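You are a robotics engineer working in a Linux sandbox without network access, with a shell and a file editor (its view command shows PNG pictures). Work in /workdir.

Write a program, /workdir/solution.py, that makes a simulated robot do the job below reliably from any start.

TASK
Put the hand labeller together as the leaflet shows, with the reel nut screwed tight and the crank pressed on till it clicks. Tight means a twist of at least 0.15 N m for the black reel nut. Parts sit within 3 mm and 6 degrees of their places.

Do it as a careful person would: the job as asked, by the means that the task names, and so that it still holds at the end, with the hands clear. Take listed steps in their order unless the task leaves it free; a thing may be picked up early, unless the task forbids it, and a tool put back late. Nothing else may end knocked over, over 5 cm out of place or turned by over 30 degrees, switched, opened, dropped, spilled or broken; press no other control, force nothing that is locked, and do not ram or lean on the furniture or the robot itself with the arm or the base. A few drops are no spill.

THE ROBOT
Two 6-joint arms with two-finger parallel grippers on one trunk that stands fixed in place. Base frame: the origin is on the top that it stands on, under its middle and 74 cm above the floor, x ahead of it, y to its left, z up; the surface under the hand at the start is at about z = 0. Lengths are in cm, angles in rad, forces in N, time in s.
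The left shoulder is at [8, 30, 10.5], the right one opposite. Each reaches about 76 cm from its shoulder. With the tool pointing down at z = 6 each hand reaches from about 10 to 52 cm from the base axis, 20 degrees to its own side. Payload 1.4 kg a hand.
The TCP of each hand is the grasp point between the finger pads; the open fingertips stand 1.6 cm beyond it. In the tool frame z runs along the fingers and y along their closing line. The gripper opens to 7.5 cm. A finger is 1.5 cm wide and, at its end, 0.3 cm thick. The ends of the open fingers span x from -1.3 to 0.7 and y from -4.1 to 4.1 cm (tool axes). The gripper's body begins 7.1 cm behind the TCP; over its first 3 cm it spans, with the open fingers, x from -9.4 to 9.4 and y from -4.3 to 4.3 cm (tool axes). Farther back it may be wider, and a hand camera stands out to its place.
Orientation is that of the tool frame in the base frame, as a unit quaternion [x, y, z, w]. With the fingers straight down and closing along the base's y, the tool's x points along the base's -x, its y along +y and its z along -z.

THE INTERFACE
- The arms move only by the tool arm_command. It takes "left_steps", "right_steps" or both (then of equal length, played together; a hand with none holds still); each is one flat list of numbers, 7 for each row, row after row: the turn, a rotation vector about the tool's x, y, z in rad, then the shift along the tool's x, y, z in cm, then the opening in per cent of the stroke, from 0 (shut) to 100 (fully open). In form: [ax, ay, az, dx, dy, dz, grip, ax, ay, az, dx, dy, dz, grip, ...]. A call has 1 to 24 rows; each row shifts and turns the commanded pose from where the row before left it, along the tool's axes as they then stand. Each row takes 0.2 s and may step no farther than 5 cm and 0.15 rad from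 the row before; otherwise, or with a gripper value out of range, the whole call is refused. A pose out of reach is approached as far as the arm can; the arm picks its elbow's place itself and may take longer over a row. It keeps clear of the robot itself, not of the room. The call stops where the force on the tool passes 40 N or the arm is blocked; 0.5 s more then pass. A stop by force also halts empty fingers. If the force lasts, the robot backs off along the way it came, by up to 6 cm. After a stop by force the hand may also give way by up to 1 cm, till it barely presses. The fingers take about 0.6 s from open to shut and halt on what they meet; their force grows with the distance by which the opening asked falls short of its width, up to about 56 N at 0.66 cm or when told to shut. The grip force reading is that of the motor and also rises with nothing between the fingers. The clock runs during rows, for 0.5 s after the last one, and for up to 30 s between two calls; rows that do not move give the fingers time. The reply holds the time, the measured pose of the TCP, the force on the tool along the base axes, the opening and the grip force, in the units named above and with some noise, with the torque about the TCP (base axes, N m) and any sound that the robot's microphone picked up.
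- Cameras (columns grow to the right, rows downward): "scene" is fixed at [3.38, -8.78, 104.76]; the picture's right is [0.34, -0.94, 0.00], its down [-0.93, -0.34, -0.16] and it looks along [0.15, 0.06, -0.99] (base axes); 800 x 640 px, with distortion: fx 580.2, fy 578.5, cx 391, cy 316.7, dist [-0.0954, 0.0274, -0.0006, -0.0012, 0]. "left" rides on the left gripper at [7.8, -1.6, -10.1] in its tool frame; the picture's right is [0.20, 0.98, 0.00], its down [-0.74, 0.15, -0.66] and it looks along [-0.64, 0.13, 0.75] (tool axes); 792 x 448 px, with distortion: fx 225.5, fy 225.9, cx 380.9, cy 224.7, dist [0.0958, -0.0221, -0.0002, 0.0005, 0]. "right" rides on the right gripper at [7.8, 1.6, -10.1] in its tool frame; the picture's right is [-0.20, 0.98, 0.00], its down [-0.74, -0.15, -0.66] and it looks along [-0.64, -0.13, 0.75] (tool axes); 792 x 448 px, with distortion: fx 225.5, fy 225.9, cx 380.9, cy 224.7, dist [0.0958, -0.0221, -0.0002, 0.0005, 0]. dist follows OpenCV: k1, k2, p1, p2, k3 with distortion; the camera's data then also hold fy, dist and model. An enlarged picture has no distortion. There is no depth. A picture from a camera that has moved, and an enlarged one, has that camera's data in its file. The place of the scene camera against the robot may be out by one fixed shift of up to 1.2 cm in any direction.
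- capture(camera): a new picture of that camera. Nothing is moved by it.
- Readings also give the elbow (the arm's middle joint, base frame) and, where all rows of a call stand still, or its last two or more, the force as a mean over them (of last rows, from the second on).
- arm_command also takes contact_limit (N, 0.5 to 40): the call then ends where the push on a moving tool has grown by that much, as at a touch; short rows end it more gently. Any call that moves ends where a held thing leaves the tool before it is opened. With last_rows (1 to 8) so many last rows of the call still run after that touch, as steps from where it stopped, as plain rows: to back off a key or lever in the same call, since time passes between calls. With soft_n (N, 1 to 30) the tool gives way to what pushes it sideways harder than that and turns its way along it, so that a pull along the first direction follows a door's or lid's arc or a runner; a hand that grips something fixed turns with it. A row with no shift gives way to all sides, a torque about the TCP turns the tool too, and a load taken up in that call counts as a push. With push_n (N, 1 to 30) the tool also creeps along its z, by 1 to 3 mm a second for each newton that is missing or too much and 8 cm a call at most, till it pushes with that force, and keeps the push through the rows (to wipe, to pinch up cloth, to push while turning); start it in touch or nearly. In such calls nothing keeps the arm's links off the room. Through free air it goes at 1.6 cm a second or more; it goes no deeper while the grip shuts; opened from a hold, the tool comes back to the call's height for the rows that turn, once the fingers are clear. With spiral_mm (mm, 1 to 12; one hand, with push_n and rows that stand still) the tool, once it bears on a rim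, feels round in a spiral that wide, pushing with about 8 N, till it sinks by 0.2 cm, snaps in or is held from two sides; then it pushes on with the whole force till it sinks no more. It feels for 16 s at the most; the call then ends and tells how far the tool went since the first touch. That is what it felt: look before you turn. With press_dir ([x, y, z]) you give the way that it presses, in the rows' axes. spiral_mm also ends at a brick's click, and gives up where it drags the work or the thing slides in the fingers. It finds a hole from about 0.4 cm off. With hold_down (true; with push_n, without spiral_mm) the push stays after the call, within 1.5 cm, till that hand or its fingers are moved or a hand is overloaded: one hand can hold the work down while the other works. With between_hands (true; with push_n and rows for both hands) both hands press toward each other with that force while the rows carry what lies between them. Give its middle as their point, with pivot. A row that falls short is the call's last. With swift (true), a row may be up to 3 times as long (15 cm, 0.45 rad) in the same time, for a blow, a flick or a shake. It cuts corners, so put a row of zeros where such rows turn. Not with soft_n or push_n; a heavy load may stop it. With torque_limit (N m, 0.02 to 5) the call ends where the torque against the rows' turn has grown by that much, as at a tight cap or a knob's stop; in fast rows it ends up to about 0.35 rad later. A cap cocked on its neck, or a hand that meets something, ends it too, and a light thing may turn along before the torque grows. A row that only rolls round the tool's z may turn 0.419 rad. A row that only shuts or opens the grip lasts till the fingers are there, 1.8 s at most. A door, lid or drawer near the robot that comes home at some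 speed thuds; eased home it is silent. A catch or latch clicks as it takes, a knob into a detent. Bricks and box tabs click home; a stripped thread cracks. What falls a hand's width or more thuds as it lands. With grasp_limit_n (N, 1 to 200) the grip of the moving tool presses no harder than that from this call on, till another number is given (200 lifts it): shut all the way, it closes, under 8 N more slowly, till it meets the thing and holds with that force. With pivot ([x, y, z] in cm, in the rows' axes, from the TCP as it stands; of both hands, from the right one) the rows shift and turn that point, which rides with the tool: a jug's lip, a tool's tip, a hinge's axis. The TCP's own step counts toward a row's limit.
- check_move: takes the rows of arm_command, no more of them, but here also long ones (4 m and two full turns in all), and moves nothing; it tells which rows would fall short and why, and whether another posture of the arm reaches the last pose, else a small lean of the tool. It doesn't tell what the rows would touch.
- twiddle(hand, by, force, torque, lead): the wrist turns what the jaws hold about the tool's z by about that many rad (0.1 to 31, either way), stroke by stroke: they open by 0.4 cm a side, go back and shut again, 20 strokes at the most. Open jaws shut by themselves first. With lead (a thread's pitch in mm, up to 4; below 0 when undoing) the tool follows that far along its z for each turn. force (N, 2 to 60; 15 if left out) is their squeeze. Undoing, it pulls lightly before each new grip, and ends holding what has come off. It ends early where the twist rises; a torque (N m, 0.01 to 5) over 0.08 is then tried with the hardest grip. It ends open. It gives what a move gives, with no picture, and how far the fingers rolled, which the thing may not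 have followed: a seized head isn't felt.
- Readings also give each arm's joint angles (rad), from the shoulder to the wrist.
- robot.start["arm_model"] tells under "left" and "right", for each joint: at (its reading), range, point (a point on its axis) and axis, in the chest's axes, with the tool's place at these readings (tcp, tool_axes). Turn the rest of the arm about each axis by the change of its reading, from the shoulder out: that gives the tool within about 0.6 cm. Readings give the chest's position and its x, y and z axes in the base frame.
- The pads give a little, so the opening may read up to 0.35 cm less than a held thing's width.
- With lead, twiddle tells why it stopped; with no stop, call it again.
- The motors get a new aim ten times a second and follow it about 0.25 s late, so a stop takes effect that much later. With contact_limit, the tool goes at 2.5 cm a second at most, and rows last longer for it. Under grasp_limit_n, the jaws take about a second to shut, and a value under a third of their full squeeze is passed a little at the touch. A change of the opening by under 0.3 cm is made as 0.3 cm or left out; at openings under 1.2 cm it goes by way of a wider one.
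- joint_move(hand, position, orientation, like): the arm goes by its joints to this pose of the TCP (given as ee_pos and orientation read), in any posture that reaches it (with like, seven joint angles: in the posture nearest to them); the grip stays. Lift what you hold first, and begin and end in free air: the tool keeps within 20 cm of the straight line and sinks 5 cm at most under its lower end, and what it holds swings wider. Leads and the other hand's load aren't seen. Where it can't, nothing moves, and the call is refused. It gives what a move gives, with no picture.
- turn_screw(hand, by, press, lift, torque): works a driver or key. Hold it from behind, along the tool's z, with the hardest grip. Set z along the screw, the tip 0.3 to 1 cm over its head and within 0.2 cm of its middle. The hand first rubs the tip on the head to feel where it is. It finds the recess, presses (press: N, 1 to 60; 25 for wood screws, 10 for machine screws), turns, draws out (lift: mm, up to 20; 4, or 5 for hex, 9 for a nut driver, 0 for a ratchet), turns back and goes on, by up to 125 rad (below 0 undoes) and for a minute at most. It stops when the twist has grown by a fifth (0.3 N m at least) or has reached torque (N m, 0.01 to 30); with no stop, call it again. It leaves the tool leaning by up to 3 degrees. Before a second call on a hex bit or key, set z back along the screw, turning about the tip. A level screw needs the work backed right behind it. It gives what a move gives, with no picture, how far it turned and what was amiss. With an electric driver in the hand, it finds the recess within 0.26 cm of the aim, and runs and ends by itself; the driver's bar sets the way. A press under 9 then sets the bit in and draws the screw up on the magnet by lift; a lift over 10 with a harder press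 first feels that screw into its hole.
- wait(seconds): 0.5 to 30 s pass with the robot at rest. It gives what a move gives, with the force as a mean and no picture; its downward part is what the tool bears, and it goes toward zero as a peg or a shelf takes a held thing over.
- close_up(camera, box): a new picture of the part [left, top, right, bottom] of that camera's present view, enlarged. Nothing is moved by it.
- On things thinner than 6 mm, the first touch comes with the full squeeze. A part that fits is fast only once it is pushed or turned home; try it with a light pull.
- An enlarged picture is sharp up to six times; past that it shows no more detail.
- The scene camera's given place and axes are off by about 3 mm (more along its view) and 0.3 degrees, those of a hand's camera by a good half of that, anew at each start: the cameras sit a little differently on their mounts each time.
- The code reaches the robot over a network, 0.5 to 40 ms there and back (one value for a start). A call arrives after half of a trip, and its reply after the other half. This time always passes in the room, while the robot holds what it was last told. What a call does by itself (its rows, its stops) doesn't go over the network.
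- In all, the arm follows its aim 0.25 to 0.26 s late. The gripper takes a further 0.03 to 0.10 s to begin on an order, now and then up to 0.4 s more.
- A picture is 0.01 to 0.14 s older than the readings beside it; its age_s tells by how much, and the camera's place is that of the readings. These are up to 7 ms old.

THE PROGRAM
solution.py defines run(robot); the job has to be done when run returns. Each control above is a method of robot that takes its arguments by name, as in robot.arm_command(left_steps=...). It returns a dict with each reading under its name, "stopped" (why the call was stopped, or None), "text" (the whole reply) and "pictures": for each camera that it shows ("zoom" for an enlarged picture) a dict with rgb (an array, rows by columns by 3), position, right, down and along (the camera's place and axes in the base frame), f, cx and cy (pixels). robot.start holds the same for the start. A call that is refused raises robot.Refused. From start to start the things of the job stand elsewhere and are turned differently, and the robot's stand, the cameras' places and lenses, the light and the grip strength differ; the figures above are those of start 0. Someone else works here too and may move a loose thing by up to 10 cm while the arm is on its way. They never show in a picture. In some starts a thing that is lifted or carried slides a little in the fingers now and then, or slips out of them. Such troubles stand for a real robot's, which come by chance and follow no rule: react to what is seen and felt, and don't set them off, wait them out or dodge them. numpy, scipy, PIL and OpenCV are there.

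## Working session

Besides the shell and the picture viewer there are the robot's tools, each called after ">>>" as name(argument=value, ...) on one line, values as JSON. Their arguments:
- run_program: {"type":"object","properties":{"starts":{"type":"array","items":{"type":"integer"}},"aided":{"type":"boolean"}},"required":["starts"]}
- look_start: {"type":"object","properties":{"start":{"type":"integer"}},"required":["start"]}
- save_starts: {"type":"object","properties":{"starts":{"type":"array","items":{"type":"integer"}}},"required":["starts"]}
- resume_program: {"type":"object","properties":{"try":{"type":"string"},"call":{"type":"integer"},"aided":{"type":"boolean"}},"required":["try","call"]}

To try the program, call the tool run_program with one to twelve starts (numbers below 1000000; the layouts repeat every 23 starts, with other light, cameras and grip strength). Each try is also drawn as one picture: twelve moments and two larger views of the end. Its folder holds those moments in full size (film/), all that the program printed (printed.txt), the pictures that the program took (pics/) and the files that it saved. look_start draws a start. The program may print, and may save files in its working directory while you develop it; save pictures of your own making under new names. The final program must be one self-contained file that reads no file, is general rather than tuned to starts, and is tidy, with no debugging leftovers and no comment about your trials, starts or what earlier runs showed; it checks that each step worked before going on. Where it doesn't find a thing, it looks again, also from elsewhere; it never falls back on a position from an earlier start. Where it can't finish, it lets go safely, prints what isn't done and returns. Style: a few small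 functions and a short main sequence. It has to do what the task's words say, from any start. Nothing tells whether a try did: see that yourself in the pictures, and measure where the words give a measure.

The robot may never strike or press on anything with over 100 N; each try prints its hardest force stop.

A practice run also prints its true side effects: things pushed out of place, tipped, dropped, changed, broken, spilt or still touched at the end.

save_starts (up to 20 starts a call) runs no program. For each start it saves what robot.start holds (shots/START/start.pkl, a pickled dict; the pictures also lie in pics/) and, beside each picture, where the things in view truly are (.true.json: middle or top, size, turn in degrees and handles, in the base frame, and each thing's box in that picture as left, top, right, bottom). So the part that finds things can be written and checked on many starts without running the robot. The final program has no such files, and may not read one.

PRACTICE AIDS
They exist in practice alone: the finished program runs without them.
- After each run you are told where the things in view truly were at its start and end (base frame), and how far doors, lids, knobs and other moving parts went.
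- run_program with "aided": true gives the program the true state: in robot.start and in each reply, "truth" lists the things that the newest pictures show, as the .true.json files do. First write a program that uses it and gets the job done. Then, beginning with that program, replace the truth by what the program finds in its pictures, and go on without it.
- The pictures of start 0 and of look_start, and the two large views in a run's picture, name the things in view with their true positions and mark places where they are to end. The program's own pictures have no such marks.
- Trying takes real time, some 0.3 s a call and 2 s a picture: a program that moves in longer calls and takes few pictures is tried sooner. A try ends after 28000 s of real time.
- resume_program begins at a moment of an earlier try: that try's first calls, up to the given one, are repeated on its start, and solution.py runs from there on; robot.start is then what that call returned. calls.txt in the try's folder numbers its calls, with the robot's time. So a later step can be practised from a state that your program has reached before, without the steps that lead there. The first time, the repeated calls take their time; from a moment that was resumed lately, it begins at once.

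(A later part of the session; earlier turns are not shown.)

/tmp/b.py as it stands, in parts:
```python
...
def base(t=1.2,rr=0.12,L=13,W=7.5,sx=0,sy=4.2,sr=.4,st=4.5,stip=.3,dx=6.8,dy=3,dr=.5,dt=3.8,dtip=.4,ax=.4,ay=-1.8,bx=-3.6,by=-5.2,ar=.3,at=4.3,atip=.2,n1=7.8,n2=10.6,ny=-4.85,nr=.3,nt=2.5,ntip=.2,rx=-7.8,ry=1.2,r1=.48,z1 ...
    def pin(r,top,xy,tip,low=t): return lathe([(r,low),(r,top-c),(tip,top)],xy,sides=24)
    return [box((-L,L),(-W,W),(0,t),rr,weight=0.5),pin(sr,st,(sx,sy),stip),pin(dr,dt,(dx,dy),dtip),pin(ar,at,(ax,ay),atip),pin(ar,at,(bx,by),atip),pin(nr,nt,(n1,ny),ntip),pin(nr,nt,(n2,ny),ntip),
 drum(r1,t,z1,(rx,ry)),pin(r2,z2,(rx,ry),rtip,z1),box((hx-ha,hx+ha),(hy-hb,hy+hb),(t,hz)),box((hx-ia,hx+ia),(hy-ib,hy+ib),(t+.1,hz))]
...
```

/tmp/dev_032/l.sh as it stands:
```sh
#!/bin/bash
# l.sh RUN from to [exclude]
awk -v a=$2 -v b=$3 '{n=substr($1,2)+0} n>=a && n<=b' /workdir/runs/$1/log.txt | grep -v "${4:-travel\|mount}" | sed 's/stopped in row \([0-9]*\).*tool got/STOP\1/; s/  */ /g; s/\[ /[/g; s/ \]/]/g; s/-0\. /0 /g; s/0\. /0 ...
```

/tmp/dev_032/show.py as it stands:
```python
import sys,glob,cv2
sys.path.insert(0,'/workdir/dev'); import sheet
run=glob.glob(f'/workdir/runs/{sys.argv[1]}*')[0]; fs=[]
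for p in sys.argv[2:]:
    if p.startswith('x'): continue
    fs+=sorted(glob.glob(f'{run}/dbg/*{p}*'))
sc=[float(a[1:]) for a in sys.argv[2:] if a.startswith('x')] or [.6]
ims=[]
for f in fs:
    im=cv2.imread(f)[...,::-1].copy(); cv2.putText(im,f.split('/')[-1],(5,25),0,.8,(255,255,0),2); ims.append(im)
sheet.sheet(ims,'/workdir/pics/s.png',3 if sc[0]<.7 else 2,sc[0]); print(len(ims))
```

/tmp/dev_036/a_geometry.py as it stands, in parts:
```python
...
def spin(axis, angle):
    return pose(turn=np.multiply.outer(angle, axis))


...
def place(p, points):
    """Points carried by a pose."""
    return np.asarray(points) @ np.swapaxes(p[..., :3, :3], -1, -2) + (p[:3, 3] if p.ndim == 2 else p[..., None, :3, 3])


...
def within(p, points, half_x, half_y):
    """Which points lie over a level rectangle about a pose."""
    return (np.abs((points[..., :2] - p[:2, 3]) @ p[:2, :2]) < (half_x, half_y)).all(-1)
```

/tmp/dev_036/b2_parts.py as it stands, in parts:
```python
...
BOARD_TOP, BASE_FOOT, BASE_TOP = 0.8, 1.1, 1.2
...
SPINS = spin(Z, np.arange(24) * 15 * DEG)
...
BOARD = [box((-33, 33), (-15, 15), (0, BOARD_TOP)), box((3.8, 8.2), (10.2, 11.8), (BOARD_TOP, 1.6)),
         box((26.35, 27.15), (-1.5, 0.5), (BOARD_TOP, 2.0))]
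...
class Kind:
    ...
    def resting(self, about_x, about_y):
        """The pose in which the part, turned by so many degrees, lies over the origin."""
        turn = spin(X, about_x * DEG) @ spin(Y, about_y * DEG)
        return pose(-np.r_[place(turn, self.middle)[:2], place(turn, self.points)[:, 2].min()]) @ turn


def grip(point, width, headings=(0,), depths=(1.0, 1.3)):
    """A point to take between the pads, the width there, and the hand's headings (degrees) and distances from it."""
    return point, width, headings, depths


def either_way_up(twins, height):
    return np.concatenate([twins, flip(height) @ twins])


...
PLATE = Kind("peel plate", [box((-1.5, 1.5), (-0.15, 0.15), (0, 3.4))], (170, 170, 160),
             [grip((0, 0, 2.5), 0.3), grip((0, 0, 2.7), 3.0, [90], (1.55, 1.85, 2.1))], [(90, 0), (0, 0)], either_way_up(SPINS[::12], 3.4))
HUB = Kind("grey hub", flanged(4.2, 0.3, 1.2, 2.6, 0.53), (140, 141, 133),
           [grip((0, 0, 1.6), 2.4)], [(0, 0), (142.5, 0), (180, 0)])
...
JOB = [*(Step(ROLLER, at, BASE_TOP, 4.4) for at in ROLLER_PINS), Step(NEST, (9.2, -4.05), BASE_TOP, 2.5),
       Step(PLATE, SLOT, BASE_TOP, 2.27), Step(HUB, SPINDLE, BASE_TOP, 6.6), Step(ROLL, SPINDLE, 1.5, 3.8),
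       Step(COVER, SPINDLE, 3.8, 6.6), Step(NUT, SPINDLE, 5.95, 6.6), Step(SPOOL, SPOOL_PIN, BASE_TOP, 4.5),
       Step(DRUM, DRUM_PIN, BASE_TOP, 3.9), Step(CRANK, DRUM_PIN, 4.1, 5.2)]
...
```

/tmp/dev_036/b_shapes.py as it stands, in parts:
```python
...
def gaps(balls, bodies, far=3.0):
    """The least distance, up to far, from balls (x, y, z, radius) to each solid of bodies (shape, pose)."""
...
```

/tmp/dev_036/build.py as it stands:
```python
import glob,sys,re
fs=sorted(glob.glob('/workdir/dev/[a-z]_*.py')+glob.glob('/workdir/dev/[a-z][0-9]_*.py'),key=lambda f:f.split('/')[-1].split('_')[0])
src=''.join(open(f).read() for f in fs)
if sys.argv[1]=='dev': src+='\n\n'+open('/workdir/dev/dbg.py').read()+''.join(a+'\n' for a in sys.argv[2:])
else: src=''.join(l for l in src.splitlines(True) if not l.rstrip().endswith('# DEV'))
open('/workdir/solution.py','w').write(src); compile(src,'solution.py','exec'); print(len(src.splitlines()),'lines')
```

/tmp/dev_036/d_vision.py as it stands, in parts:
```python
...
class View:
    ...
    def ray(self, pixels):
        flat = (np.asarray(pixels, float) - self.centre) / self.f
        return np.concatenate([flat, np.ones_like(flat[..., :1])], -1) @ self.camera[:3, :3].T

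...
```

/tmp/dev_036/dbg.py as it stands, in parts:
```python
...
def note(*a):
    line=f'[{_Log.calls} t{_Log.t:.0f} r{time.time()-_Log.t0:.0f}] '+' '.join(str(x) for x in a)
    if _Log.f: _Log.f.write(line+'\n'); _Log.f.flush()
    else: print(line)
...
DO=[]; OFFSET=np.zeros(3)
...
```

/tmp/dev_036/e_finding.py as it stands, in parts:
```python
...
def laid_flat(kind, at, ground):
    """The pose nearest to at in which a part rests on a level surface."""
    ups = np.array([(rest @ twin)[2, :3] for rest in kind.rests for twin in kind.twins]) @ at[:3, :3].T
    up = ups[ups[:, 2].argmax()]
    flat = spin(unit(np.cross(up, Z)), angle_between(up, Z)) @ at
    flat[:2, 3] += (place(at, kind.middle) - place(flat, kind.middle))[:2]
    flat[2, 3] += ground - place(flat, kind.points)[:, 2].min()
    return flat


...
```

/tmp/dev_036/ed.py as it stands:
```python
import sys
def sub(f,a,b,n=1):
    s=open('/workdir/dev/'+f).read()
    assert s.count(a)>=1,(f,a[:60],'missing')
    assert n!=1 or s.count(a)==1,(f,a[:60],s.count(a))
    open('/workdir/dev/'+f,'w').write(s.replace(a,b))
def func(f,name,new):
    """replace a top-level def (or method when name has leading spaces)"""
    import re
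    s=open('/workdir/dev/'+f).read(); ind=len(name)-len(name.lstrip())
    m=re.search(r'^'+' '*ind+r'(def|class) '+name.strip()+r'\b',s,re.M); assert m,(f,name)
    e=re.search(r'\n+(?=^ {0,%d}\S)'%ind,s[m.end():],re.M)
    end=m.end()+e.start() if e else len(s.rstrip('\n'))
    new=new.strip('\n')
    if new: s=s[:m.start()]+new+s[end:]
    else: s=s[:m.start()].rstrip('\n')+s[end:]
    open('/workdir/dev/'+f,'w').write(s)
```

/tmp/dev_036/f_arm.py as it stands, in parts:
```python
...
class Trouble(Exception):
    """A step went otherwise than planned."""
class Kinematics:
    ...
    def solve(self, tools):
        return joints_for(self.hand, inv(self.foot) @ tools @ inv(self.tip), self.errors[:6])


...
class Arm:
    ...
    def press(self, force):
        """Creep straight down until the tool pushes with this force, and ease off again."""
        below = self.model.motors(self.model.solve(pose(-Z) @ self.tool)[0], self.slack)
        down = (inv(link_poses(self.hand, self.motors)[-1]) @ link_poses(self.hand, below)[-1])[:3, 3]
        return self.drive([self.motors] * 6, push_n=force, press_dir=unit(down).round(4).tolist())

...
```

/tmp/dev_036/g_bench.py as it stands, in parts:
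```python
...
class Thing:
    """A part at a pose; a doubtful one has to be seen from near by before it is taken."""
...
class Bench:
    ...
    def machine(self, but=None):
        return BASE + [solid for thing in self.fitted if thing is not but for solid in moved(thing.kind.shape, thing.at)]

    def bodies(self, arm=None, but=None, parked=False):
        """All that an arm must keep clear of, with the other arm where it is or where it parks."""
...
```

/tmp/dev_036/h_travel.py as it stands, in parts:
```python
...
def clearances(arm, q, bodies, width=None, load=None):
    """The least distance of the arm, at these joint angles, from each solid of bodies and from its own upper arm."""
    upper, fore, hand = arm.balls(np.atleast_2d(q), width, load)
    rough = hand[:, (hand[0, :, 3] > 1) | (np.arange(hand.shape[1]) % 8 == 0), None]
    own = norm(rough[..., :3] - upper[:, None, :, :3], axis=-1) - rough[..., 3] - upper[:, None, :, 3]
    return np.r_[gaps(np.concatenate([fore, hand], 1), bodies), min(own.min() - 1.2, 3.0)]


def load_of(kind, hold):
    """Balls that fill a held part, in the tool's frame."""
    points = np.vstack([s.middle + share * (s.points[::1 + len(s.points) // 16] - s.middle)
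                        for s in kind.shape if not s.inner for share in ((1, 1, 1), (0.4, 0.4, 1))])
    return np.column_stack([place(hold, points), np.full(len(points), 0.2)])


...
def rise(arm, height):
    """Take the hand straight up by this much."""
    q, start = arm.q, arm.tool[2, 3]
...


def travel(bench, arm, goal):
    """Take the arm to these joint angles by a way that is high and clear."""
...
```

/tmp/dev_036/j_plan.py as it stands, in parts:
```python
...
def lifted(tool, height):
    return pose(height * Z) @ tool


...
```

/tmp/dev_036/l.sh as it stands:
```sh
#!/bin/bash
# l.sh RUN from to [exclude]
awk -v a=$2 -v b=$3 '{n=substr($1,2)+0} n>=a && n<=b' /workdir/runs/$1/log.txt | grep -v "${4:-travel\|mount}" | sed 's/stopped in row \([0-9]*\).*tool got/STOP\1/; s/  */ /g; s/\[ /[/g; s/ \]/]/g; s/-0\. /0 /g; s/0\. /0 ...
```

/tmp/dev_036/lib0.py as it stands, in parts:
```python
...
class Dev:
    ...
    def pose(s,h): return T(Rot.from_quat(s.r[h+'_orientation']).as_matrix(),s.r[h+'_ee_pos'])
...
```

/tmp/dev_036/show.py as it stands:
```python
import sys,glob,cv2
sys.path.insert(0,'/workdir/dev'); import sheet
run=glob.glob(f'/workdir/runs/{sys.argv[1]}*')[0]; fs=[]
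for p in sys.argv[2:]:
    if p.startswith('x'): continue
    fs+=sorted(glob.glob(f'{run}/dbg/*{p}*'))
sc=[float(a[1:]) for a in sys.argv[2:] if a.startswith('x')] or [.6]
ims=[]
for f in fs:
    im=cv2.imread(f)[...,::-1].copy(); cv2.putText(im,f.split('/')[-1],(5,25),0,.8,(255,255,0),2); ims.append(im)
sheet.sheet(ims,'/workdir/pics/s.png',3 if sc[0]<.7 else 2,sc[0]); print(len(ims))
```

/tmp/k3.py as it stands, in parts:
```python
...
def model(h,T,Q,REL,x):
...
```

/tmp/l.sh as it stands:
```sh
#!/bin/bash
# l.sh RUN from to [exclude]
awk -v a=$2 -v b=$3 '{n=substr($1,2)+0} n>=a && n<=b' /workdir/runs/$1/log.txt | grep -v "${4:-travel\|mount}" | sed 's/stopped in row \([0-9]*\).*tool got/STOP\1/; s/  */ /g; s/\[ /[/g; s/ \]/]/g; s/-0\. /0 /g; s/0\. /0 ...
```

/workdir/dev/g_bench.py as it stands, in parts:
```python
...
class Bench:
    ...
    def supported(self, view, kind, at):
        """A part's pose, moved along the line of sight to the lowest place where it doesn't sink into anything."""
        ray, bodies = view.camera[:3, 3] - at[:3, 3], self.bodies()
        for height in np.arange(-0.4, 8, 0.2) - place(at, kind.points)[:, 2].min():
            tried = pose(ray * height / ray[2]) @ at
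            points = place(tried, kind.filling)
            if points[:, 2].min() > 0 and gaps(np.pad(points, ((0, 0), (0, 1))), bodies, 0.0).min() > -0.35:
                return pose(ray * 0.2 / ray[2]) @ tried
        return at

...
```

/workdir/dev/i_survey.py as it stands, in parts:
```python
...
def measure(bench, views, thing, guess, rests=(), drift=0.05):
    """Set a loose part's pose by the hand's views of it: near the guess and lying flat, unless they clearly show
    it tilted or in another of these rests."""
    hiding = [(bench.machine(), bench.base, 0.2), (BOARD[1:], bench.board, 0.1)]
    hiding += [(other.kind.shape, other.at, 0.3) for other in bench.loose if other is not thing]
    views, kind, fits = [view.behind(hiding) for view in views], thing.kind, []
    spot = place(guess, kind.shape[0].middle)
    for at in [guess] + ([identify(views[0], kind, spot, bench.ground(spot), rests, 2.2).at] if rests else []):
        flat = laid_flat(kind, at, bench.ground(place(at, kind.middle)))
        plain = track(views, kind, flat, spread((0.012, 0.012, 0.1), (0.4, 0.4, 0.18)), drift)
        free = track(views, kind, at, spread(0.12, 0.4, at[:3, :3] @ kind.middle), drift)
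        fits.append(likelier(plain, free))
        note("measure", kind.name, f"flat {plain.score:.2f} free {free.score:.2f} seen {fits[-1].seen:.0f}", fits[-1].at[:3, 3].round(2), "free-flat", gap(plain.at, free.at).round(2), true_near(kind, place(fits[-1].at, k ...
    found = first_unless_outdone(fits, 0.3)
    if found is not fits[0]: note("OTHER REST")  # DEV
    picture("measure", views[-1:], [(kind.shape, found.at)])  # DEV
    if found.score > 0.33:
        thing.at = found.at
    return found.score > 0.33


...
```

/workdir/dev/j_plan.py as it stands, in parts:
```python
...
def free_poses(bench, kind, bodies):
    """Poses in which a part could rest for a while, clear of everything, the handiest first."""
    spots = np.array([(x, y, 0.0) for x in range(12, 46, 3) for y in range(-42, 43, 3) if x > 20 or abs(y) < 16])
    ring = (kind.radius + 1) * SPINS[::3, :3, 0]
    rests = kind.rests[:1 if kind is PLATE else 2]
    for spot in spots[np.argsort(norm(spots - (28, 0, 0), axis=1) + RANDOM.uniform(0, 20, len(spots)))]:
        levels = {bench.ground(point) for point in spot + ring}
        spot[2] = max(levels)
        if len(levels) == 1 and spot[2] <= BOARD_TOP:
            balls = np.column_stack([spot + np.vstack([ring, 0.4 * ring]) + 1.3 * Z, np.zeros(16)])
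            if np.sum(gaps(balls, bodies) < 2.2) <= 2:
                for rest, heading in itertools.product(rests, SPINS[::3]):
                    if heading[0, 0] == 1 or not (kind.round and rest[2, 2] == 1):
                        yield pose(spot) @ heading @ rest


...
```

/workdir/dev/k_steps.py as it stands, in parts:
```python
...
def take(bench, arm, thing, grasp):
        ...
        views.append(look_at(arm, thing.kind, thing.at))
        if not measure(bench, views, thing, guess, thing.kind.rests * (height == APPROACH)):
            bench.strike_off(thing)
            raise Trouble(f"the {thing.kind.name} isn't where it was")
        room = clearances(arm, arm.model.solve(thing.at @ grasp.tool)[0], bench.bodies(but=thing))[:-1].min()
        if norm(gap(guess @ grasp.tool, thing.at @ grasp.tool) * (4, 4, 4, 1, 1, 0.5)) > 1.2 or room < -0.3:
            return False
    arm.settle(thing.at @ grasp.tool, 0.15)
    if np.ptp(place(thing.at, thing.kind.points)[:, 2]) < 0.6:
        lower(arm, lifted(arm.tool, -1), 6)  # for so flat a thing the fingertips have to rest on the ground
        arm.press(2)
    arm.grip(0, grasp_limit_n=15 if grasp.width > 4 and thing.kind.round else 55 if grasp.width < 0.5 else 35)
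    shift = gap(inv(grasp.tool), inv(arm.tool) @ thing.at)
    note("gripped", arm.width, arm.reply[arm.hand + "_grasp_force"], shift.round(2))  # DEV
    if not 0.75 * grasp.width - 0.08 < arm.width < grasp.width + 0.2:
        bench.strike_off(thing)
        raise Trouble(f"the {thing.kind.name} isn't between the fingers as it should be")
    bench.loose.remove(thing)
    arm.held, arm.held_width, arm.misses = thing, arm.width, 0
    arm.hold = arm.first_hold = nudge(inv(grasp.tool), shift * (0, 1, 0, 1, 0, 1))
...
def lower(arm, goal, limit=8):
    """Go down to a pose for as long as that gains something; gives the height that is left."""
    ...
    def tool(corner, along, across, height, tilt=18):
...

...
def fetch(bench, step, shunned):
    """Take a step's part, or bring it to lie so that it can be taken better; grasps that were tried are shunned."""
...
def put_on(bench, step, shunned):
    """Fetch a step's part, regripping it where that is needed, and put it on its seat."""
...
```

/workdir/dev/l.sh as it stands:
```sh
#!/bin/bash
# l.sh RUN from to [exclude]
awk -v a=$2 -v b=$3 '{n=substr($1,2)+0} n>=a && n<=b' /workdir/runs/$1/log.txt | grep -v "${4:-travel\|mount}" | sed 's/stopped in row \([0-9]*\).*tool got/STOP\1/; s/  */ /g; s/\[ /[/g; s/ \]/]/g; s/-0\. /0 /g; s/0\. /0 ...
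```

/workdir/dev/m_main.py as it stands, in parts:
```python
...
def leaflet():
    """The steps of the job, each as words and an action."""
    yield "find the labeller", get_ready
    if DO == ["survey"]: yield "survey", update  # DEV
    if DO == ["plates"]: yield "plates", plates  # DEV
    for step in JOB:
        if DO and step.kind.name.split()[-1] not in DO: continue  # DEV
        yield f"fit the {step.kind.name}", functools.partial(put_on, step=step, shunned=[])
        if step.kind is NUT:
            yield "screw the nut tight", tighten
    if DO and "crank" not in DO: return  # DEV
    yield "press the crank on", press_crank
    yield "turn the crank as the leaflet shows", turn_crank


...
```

```bash
cd /workdir; python3 - <<'EOF'
exec(open('/workdir/dev/ed.py').read())
sub('b2_parts.py','[(90, 0), (0, 0)], either_way_up(SPINS[::12], 3.4))\n','[(90, 0)], either_way_up(SPINS[::12], 3.4))\nPLATE.tumbles = [PLATE.resting(x, y) for x in (28, 48, 68) for y in (0, 45, 90, 135)]  # it leans, but stands only in a slot\n')
sub('e_finding.py','for rest in kind.rests for twin in kind.twins]','for rest in kind.rests + [np.eye(4)] for twin in kind.twins]')
func('g_bench.py','    ground','''
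    def ground(self, points, inset=0.0):
        """The height of the level surface under points."""
        on_board = BOARD_TOP * within(self.board, points, 33 - inset, 15 - inset)
        return np.maximum(on_board, (BASE_FOOT + BASE_TOP) * within(self.base, points, 13 - inset, 7.5 - inset))
''')
sub('g_bench.py','''            if points[:, 2].min() > 0 and gaps(np.pad(points, ((0, 0), (0, 1))), bodies, 0.0).min() > -0.35:
                return pose(ray * 0.2 / ray[2]) @ tried''','''            above = points[:, 2] - self.ground(points, 0.4)
            if above.min() > -0.1 and gaps(np.pad(points, ((0, 0), (0, 1))), bodies, 0.0).min() > -0.35:
                return pose(ray * 0.1 / ray[2]) @ tried''')
sub('i_survey.py','''    hiding = [(bench.machine(), bench.base, 0.2), (BOARD[1:], bench.board, 0.1)]
''','''    on_base = bench.ground(place(guess, thing.kind.middle)) > BOARD_TOP
    hiding = [(bench.machine()[int(on_base):], bench.base, 0.1), (BOARD[1:], bench.board, 0.1)]
''')
sub('j_plan.py','''    rests = kind.rests[:1 if kind is PLATE else 2]
''','')
sub('j_plan.py','''        levels = {bench.ground(point) for point in spot + ring}
        spot[2] = max(levels)
        if len(levels) == 1 and spot[2] <= BOARD_TOP:''','''        levels = bench.ground(spot + ring)
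        spot[2] = levels.max()
        if levels.min() == spot[2] <= BOARD_TOP:''')
sub('j_plan.py','itertools.product(rests, SPINS[::3])','itertools.product(kind.rests[:2], SPINS[::3])')
sub('k_steps.py','''    if np.ptp(place(thing.at, thing.kind.points)[:, 2]) < 0.6:
        lower(arm, lifted(arm.tool, -1), 6)  # for so flat a thing the fingertips have to rest on the ground
        arm.press(2)
''','''    by_edges = thing.kind is PLATE and grasp.width > 1 and abs(thing.at[2, 2]) < 0.8
    if by_edges and lower(arm, lifted(arm.tool, -0.8), 6) > 0.2:
        arm.press(2)  # the fingertips have to reach as far past the thin edges as they can
''')
sub('m_main.py','''    if DO == ["plates"]: yield "plates", plates  # DEV
''','''    if DO == ["plates"]: yield "plates", plates  # DEV
    if DO == ["drops"]: yield from drop_steps()  # DEV
''')
open('/workdir/dev/dbg.py','a').write('''
ROUNDS=3; AREA=((-9,9),(-7,14)); WHICH=[3]; BEFORE=[0,1,2]
def drop_steps():
    for i in BEFORE: yield 'fit', functools.partial(put_on,step=JOB[i],shunned=[])
    for i in WHICH:
        for k in range(ROUNDS):
            yield 'drop', functools.partial(dropping,step=JOB[i],state=[])
            yield 'refit', functools.partial(refit,step=JOB[i],state=[],shunned=[])
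def dropping(bench,step,state):
    if state: return
    rng=np.random.default_rng()
    if bench.fitted and bench.fitted[-1].kind is step.kind:
        t=bench.fitted.pop(); bench.loose.append(Thing(t.kind,bench.base@t.at))
    shunned=[]
    while not any(a.held for a in bench.arms): fetch(bench,step,shunned)
    arm=next(a for a in bench.arms if a.held); rise(arm,11-arm.tool[2,3])
    for _ in range(200):
        goal=arm.tool.copy(); goal[:3,3]=place(bench.base,np.array([rng.uniform(*AREA[0]),rng.uniform(*AREA[1]),0]))*(1,1,0)+rng.uniform(10,14)*Z
        goal[:3,:3]=(spin(Z,rng.uniform(-1,1))@spin(X,rng.uniform(-.3,.3))@spin(Y,rng.uniform(-.3,.3))@goal)[:3,:3]
        q,m=arm.model.solve(goal)
        if m>0.1 and clearances(arm,q,bench.bodies(arm),load=load_of(arm.held.kind,arm.hold)).min()>1: break
    travel(bench,arm,q); state.append(1); note('DROP',step.kind.name,arm.tool[:3,3].round(1)); arm.held=None; arm.grip(arm.width+2.5)
def refit(bench,step,state,shunned):
    if not state: state.append(1); raise Trouble('dropped')
    put_on(bench,step,shunned)
''')
EOF
python3 dev/build.py dev "DO=['drops']"
```

```text
2026 lines
```

>>> run_program(starts=[18,19,4])

```text
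start 18: the program ran to its end; ended at 960 s after 806 calls; force stops 0; side effects: none; picture: runs/038_start18/film.png
truly, at the start (base frame, cm): labeller base middle [33.2, -1.8, 4.3], turned -90.0 degrees; grey reel hub middle [46.8, 23.3, 2.1], turned -87.0 degrees; ampoule label roll middle [37.0, 15.9, 1.9], turned 101.0 degrees; red reel cover middle [28.5, 31.6, 1.4], turned -176.0 degrees; white guide roller middle [29.6, 24.3, 2.2], turned 60.0 degrees; white guide roller middle [21.1, -11.0, 2.2], turned 131.0 degrees; steel peel plate middle [46.2, -7.8, 2.5], turned -90.0 degrees; blue take-up spool middle [49.2, -28.4, 2.3], turned -96.0 degrees; black drive drum middle [47.9, -16.2, 2.8], turned 106.0 degrees; orange ampoule nest middle [21.6, -34.2, 1.6], turned -125.0 degrees; black reel nut middle [46.0, 1.8, 1.5], turned 30.0 degrees; crank middle [32.2, -21.8, 1.8], turned -116.0 degrees; labeller work board middle [35.2, -1.8, 1.0], turned -90.0 degrees; labeller leaflet middle [62.5, -2.0, 13.3], turned -90.0 degrees
truly, at the end (base frame, cm): labeller base middle [33.2, -1.9, 4.3], turned -90.0 degrees; grey reel hub middle [46.8, 23.3, 2.1], turned -87.0 degrees; ampoule label roll middle [37.0, 15.9, 1.9], turned 101.0 degrees; red reel cover middle [28.5, 31.6, 1.4], turned -176.0 degrees; white guide roller middle [28.0, 1.7, 3.7], turned 30.0 degrees; white guide roller middle [31.3, -2.3, 3.7], turned 131.0 degrees; steel peel plate middle [27.0, 39.1, 1.5], turned 23.0 degrees; blue take-up spool middle [49.3, -28.4, 2.3], turned -96.0 degrees; black drive drum middle [47.9, -16.2, 2.8], turned 106.0 degrees; orange ampoule nest middle [29.2, -11.0, 3.1], turned -90.0 degrees; black reel nut middle [46.0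, 1.8, 1.5], turned 30.0 degrees; crank middle [32.2, -21.8, 1.8], turned -116.0 degrees
Trouble: dropped
Trouble: the peel plate doesn't go on
Trouble: the peel plate doesn't go on
Trouble: the peel plate doesn't go on
Trouble: the peel plate doesn't go on
Trouble: the peel plate doesn't sit on its place
Trouble: the peel plate can't be put there as it is held
Trouble: the peel plate can't be put there as it is held
Trouble: the peel plate can't be put there as it is held
Trouble: the peel plate can't be put there as it is held
Not done: refit; drop; refit; drop; refit

start 19: the program ran to its end; ended at 638 s after 494 calls; force stops 0; side effects: none; picture: runs/038_start19/film.png
truly, at the start (base frame, cm): labeller base middle [33.0, -2.0, 4.3], turned -90.0 degrees; grey reel hub middle [49.7, 29.3, 2.1], turned -125.0 degrees; ampoule label roll middle [34.8, 19.4, 1.9], turned 71.0 degrees; red reel cover middle [24.3, 24.7, 1.5], turned 72.0 degrees; white guide roller middle [13.4, 6.0, 1.4], turned 82.0 degrees; white guide roller middle [20.9, -33.8, 2.2], turned -8.0 degrees; steel peel plate middle [46.0, -8.0, 2.5], turned -90.0 degrees; blue take-up spool middle [45.5, -33.1, 2.3], turned -146.0 degrees; black drive drum middle [39.3, -23.9, 2.8], turned -126.0 degrees; orange ampoule nest middle [25.9, -24.5, 1.6], turned -81.0 degrees; black reel nut middle [45.8, 7.4, 1.5], turned 26.0 degrees; crank middle [32.9, -31.5, 1.8], turned 136.0 degrees; labeller work board middle [35.0, -2.0, 1.0], turned -90.0 degrees; labeller leaflet middle [61.8, -4.6, 13.3], turned -90.0 degrees
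truly, at the end (base frame, cm): labeller base middle [33.0, -2.0, 4.3], turned -90.0 degrees; grey reel hub middle [49.7, 29.3, 2.1], turned -125.0 degrees; ampoule label roll middle [34.8, 19.4, 1.9], turned 71.0 degrees; red reel cover middle [24.3, 24.7, 1.5], turned 72.0 degrees; white guide roller middle [31.2, -2.4, 3.7], turned 38.0 degrees; white guide roller middle [27.8, 1.6, 3.7], turned 113.0 degrees; steel peel plate middle [28.1, -39.8, 0.2], turned -113.0 degrees; blue take-up spool middle [45.5, -33.1, 2.3], turned -146.0 degrees; black drive drum middle [39.3, -23.9, 2.8], turned -126.0 degrees; orange ampoule nest middle [29.0, -11.2, 3.1], turned -90.0 degrees; black reel nut middle [45.8, 7.4, 1.5], turned 26.0 degrees; crank middle [32.9, -31.5, 1.8], turned 136.0 degrees
Trouble: the orange nest slipped out of the fingers
Trouble: dropped
Trouble: there is no clear way for the arm
Trouble: the peel plate can't be taken where it lies
Trouble: the peel plate can't be put there as it is held
Trouble: the peel plate can't be put there as it is held
Trouble: the peel plate can't be put there as it is held
Trouble: the peel plate can't be put there as it is held
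Trouble: the peel plate can't be put there as it is held
Trouble: the peel plate can't be put there as it is held
Trouble: the peel plate can't be put there as it is held
Not done: refit; drop; refit; drop; refit

start 4: the program ran to its end; ended at 810 s after 913 calls; force stops 0; side effects: none; picture: runs/038_start4/film.png
truly, at the start (base frame, cm): labeller base middle [32.9, -9.6, 4.3], turned -90.0 degrees; grey reel hub middle [50.3, 19.9, 2.1], turned 106.0 degrees; ampoule label roll middle [34.5, 8.9, 1.9], turned -90.0 degrees; red reel cover middle [24.3, 20.6, 1.5], turned 41.0 degrees; white guide roller middle [13.6, -7.4, 1.4], turned 14.0 degrees; white guide roller middle [29.8, -37.8, 2.2], turned 102.0 degrees; steel peel plate middle [45.9, -15.7, 2.5], turned -90.0 degrees; blue take-up spool middle [44.2, -39.6, 2.3], turned 92.0 degrees; black drive drum middle [48.2, -25.1, 2.8], turned -172.0 degrees; orange ampoule nest middle [20.7, -33.8, 1.6], turned 126.0 degrees; black reel nut middle [49.4, -7.3, 1.5], turned 51.0 degrees; crank middle [30.6, -27.0, 1.8], turned -106.0 degrees; labeller work board middle [34.9, -9.6, 1.0], turned -90.0 degrees; labeller leaflet middle [62.5, -12.0, 13.3], turned -90.0 degrees; red tape gun middle [24.9, 63.5, 2.9], turned 0.0 degrees
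truly, at the end (base frame, cm): labeller base middle [32.9, -9.6, 4.3], turned -90.0 degrees; grey reel hub middle [50.3, 19.9, 2.1], turned 106.0 degrees; ampoule label roll middle [34.5, 8.9, 1.9], turned -90.0 degrees; red reel cover middle [24.2, 20.6, 1.5], turned 41.0 degrees; white guide roller middle [31.0, -10.0, 3.7], turned -30.0 degrees; white guide roller middle [27.7, -6.0, 3.7], turned 161.0 degrees; steel peel plate middle [28.8, -13.2, 4.0], turned -91.0 degrees; blue take-up spool middle [44.2, -39.7, 2.3], turned 92.0 degrees; black drive drum middle [48.2, -25.1, 2.8], turned -172.0 degrees; orange ampoule nest middle [28.8, -18.7, 3.1], turned -90.0 degrees; black reel nut middle [49.4, -7.3, 1.5], turned 51.0 degrees; crank middle [30.6, -27.0, 1.8], turned -106.0 degrees; red tape gun middle [24.9, 63.5, 2.9], turned 0.0 degrees
Trouble: the arm doesn't get there
Trouble: dropped
Trouble: the peel plate isn't where it was
Trouble: dropped
Trouble: the peel plate isn't where it was
Trouble: dropped
```

```bash
cd /workdir; python3 dev/summ.py 038 | sed 's/ | /\n  /g' | cut -c1-260
```

```text
038_start18 [806 t960 r1341 
  50 roller 1.1r l10...D.83
  75 roller 1.0l l10...d.74
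  100 nest 2.4r l10...d.80
  121 plate 2.0r l20.<DROP> [135 dropped]
  254 plate 3.6l l20
  256 plate 1.8l l10F..Dd.dDd.dddddDd.dDd.Dedd.Ddd.Dd.Dd.ddd [365 the peel plate doesn't go on]..dddd.Dd.Dd.Dd.dDd.dDedFddDedddd.ddd.ddd [473 the peel plate doesn't go on]..ddd.Dd.ddddDd.dDd.Dd.Dd.DdFDd.ddd [574 the peel plate doesn't go on]..Dedd.Dd.DdFddd.Dd
  764 plate 1.4l l10F [774 the peel plate can't be put there as it is held] [782 the peel plate can't be put there as it is held] [789 the peel plate can't be put there as it is held] [796 the peel plate can't be put there as it is held]dd
038_start19 [493 t634 r755 
  48 roller 1.1r l10...D.80
  76 roller 1.2r l10...D.85
  100 nest 1.4r l0 [108 the orange nest slipped out of the fingers]
  117 nest 4.4r l0...D.79
  141 plate 2.0r l20F<DROP> [154 dropped]dD<rest><rest>
  289 plate 38.9r l59 [295 there is no clear way for the arm]dd [331 the peel plate can't be taken where it lies]<rest>
  427 plate 19.6r l110 HALTddF [441 the peel plate can't be put there as it is held] [449 the peel plate can't be put there as it is held] [456 the peel plate can't be put there as it is held] [463 the peel plate can't be put there as it is held] [470 the peel
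038_start4 [912 t805 r1048 
  60 roller 1.0r l10...d.83
  83 roller 1.0r l10...d.84
  109 nest 5.2r l10 [119 the arm doesn't get there]
  171 nest 7.7r l0 HALT..D
  188 nest 1.4r l0...dd.D.79
  220 plate 1.8r l0F<DROP> [234 dropped]
  321 plate 32.3r l59 HALT [331 the peel plate isn't where it was]
  407 plate 57.8r l52 HALTd..d
  429 plate 8.4l l59dFF.dDeDD.74
  471 plate 1.2r l0F<DROP> [487 dropped]
  500 plate 8.5l l52 [504 the peel plate isn't where it was]
  577 plate 20.5r l70 HALTdd.Fd
  598 plate 8.4l l59dF.FDDeD.68
  638 plate 1.2r l0.<DROP> [654 dropped]
  725 plate 19.6r l82 HALTdd..d
  747 plate 8.2r l59
  843 plate 25.2r l94 HALTdd..d
  871 plate 8.2r l59d.F.dDD.72.70
```

```bash
cd /workdir; bash /tmp/l.sh 038_start18 135 290 "travel\|mount\|settle\|eased\|sight\|park\|changed" 150 | head -50; python3 dev/show.py 038_start18 014*_find 015*_measure 025*_measure 026*_measure 026*_load 027*_load x.5
```

```text
[135 t175] TROUBLE dropped
[142 t183] base [33.16 -1.86 1.11] [0.2 -0.1 -89.6] 0.59
[144 t183] plate 0.39 [-0.72 -0.02 -0.01] [0.1 -0.5 -0.2] 
[145 t183] spot peel plate [40 7.5] score 0.26 merit 2 rating 0.05 tilt 93 
[146 t183] spot peel plate [22. -33.25] score 0.44 merit 5 rating 0.25 tilt 93 
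[147 t183] spot peel plate [29.5 -14.25] score 0.33 merit 4 rating 0.14 tilt 88 
[148 t183] spot peel plate [21.75 -10.75] score 0.31 merit 1 rating 0.03 tilt 95 
[149 t183] spot peel plate [33.25 -3.] score 0.20 merit -2 rating 0.00 tilt 89 
[150 t183] spot peel plate [31. 45.] score 0.34 merit 1 rating 0.04 tilt 88 
[151 t183] spot peel plate [29.5 -8.5] score 0.26 merit -0 rating 0.00 tilt 95 
[152 t183] spot peel plate [21.75 -14.25] score 0.35 merit 2 rating 0.06 tilt 89 
[152 t183] search peel plate 0.38 None None
[154 t183] plate 0.38 [-0.72 -0.02 -0.01] [0.1 -0.5 -0.2] 
[155 t183] spot peel plate [40.25 7.5] score 0.25 merit 0 rating 0.01 tilt 93 
[156 t183] spot peel plate [22. -33.25] score 0.45 merit 6 rating 0.28 tilt 91 
[157 t183] spot peel plate [29.5 -14.25] score 0.33 merit 5 rating 0.17 tilt 87 
[158 t183] spot peel plate [21.75 -10.75] score 0.34 merit 2 rating 0.06 tilt 90 
[159 t183] spot peel plate [33.25 -3.] score 0.19 merit -2 rating 0.00 tilt 90 
[160 t183] spot peel plate [29.5 -8.5] score 0.21 merit -2 rating 0.00 tilt 88 
[161 t183] spot peel plate [31. 45.] score 0.28 merit 0 rating 0.01 tilt 86 
[162 t183] spot peel plate [21.75 -14.25] score 0.33 merit 0 rating 0.01 tilt 90 
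[162 t183] search peel plate 0.38 None None
[165 t188] plate 0.38 [-0.71 -0.01 -0.01] [0.2 -0.6 -0.] 
[166 t188] spot peel plate [40.25 7.5] score 0.27 merit 3 rating 0.10 tilt 92 
[167 t188] spot peel plate [22. -33.25] score 0.43 merit 5 rating 0.24 tilt 93 
[168 t188] spot peel plate [21.75 -11.] score 0.33 merit 1 rating 0.04 tilt 89 
[169 t188] spot peel plate [29.5 -14.25] score 0.31 merit 3 rating 0.12 tilt 86 
[170 t188] spot peel plate [33.25 -3.] score 0.19 merit -2 rating 0.00 tilt 89 
[171 t188] spot peel plate [29.5 -8.5] score 0.25 merit -1 rating 0.00 tilt 95 
[172 t188] spot peel plate [29.75 1.] score 0.19 merit -1 rating 0.00 tilt 85 
[173 t188] spot peel plate [22. -14.5] score 0.33 merit 1 rating 0.04 tilt 91 
[173 t188] search peel plate 0.38 None None
[175 t188] plate 0.39 [-0.72 -0.01 -0.01] [0.2 -0.4 -0.1] 
[176 t188] spot peel plate [40 7.5] score 0.26 merit 1 rating 0.02 tilt 90 
[177 t188] spot peel plate [22. -33.25] score 0.43 merit 6 rating 0.28 tilt 89 
[178 t188] spot peel plate [21.75 -10.75] score 0.35 merit 1 rating 0.03 tilt 90 
[179 t188] spot peel plate [29.5 -14.25] score 0.33 merit 4 rating 0.15 tilt 86 
[180 t188] spot peel plate [33.25 -3.] score 0.20 merit -2 rating 0.00 tilt 90 
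[181 t188] spot peel plate [29.5 -8.5] score 0.26 merit -0 rating 0.00 tilt 94 
[182 t188] spot peel plate [22. -14.25] score 0.34 merit 1 rating 0.02 tilt 90 
[183 t188] spot peel plate [29.75 1.] score 0.21 merit -2 rating 0.00 tilt 94 
[183 t188] search peel plate 0.38 None None
[186 t198] search peel plate 0.38 None None
[190 t207] spot peel plate [33.5 0.25] score 0.22 merit 0 rating 0.00 tilt 94 
[191 t207] spot peel plate [40.25 7.75] score 0.35 merit 0 rating 0.00 tilt 90 
[192 t207] spot peel plate [37.5 -8.75] score 0.30 merit 0 rating 0.01 tilt 88 
[193 t207] spot peel plate [31.5 -2.75] score 0.31 merit 2 rating 0.04 tilt 81 
[194 t207] spot peel plate [35.5 6.75] score 0.34 merit 1 rating 0.02 tilt 90 
[195 t207] spot peel plate [38.5 -1.] score 0.21 merit 0 rating 0.00 tilt 88 
[196 t207] spot peel plate [29.5 -5.5] score 0.33 merit 1 rating 0.03 tilt 90 
7
```

View /workdir/pics/s.png

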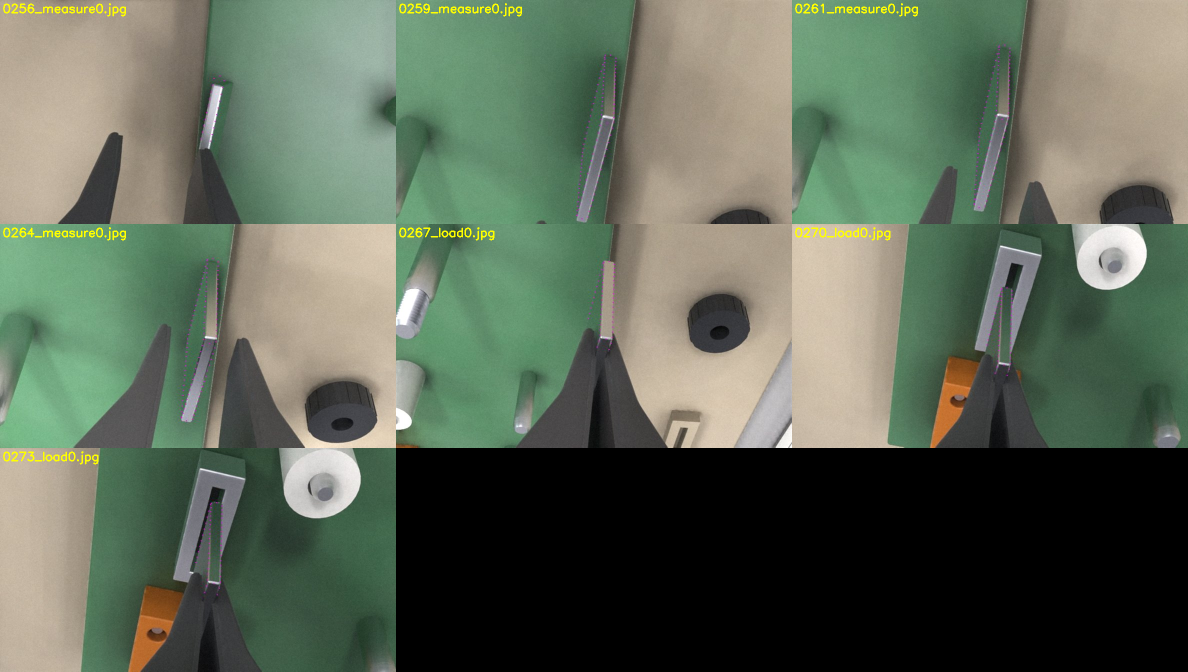

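```bash
cd /workdir; bash /tmp/l.sh 038_start19 154 445 "travel\|mount\|settle\|eased\|sight\|park\|changed\|spot" 150 | head -50; python3 dev/show.py 038_start19 _measure x.4 >/dev/null; ls runs/038_start19/dbg | awk '$0>"0154"' | tr '\n' ' '; python3 dev/show.py 038_start19 $(ls runs/038_start19/dbg | awk '$0>"0154"' | grep "measure\|load" | head -12) x.5
```

```text
[154 t194] TROUBLE dropped
[161 t202] base [33.12 -2.02 1.12] [0.4 -0.1 -89.8] 0.58
[163 t202] plate 0.42 [-0.56 -0.07 -0.01] [0 -1.3 -0.4] 
[171 t202] search peel plate 0.38 None None
[173 t202] plate 0.32 [0.01 -0.08 -0.] [0 -0.3 -0.2] 
[181 t202] search peel plate 0.38 None None
[184 t207] plate 0.33 [0.01 -0.08 -0.] [0 -0.4 -0.1] 
[192 t207] search peel plate 0.38 None None
[194 t207] plate 0.42 [-0.56 -0.07 -0.01] [0 -1.6 -0.4] 
[202 t207] search peel plate 0.38 None None
[206 t216] search peel plate 0.38 None None
[216 t219] search peel plate 0.38 None None
[227 t229] search peel plate 0.38 None None
[229 t235] search peel plate 0.38 None None
[232 t244] search peel plate 0.38 None None
[236 t246] search peel plate 0.38 None None
[242 t256] search peel plate 0.38 None None
[245 t264] search peel plate 0.38 None None
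[248 t269] plate 0.33 [0.01 -0.08 -0.] [0 -0.4 -0.2] 
[256 t269] search peel plate 0.38 None None
[263 t269] search peel plate 0.72 [31.1 -10.91 2.7] [66.6 -77.1 -70.3] 
[268 t289] measure peel plate flat 0.66 free 0.69 seen 9 [31.49 -11.01 2.52] free-flat [-0.1 -0.13 -0.03 -0.31 0.1 0.65] 
[268 t289] measure peel plate flat 0.68 free 0.51 seen 10 [28.09 -10.71 2.54] free-flat [-0.03 0.01 -0.01 -0.53 0.26 1.07] 
[268 t289] shove left 32.6 [27. -10.8 2.7] [1. 0 0.]
[273 t309] down 6 True [0.01 0 0 -0.16 0.34 2.81] [0.7, -4.1, 0.2]
[274 t311] down 6 False [0 0 -0.01 0 -0.14 0.08] [-0.5, -0.5, 1.7]
[283 t333] measure peel plate flat 0.05 free 0.07 seen 43 [33.93 -11.08 2.42] free-flat [-0.03 -0.2 0.07 0.82 0.14 0.54] 
[283 t333] measure peel plate flat 0.44 free 0.17 seen 18 [30.25 -12.36 2.53] free-flat [-0.68 -0.19 -0.08 -1.45 0.64 3.46] 
[283 t333] OTHER REST
[289 t353] measure peel plate flat 0.06 free 0.42 seen 23 [29.89 -12.5 3.02] free-flat [-0.03 -0.08 0 -0.83 -0.08 0.43] 
[289 t353] measure peel plate flat 0.19 free 0.42 seen 39 [28.31 -8.78 3.45] free-flat [-0.07 0.87 -0.06 -0.74 0.19 0.99] 
[289 t353] OTHER REST
[289 t353] plan peel plate cost 38.9 right lean 59 grip 0.3 seat tilt 45
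[292 t368] measure peel plate flat 0.42 free 0.65 seen 45 [28.49 -8.96 3.37] free-flat [-0.01 0.87 -0.01 -0.52 -0.18 0.88] 
[292 t368] measure peel plate flat 0.49 free 0.69 seen 35 [30.68 -8.89 2.48] free-flat [0.17 -0.13 0.09 -0.07 -0.2 -0.02] 
[295 t372] measure peel plate flat 0.40 free 0.65 seen 27 [28.44 -8.95 3.37] free-flat [-0.01 0.87 -0.02 -0.56 0.03 0.89] 
[295 t372] TROUBLE there is no clear way for the arm
[302 t382] base [33.12 -2.02 1.12] [0.3 -0.1 -89.7] 0.62
[308 t394] measure peel plate flat 0.14 free 0.35 seen 33 [28.73 -9.12 3.02] free-flat [-0.01 0.86 -0.01 -0.39 -0.11 0.56] 
[308 t394] measure peel plate flat 0.17 free 0.14 seen 6 [29.14 -12.4 2.4] free-flat [0.21 -0.69 0.07 0.24 -0.03 0.44] 
[313 t408] measure peel plate flat 0.13 free 0.73 seen 33 [28.47 -9.18 3.02] free-flat [0 0.88 0 -0.6 -0.06 0.55] 
[313 t408] measure peel plate flat 0.12 free 0.56 seen 12 [29.03 -13.55 3.67] free-flat [-0.07 -0.27 0.01 -0.2 0.01 1.17] 
[313 t408] shove left 36.7 [30.6 -10.9 2.6] [-1. 0 0.]
[317 t427] down 6 True [0.01 0 0 -0.11 0.12 2.43] [-1.2, 0.9, -1.1]
[318 t428] down 6 True [0.01 0 0 -0.12 0.13 2.32] [-0.1, 0.4, -1.5]
[326 t447] measure peel plate flat 0.01 free 0.43 seen 27 [28.49 -9.08 3.] free-flat [-0.01 0.9 -0.01 -0.56 0.14 0.5] 
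[326 t447] measure peel plate flat 0.37 free 0.09 seen 32 [27.37 -11.43 2.32] free-flat [0.83 -0.28 0.09 0.27 1.12 0.92] 
[331 t461] measure peel plate flat 0.61 free 0.66 seen 13 [28.83 -9.08 2.89] free-flat [-0.03 0.62 -0.06 -0.26 -0.07 0.41] 
[331 t461] measure peel plate flat 0.13 free 0.23 seen 24 [27.67 -11.53 2.45] free-flat [-0.28 0.46 0.01 -0.17 -0.06 2.28] 
[331 t461] TROUBLE the peel plate can't be taken where it lies
0163_plate0.jpg 0173_plate0.jpg 0184_plate0.jpg 0194_plate0.jpg 0248_plate0.jpg 0259_find0.jpg 0261_find0.jpg 0263_find0.jpg 0268_measure0.jpg 0283_measure0.jpg 0289_measure0.jpg 0292_measure0.jpg 0295_measure0.jpg 0308_measure0.jpg 0313_measure0.jpg 0326_measure0.jpg 0331_measure0.jpg 0346_measure0.jpg 0349_plate0.jpg 0350_find0.jpg 0362_measure0.jpg 0430_measure0.jpg 0432_measure0.jpg 0434_measure0.jpg 0441_load0.jpg 12
```

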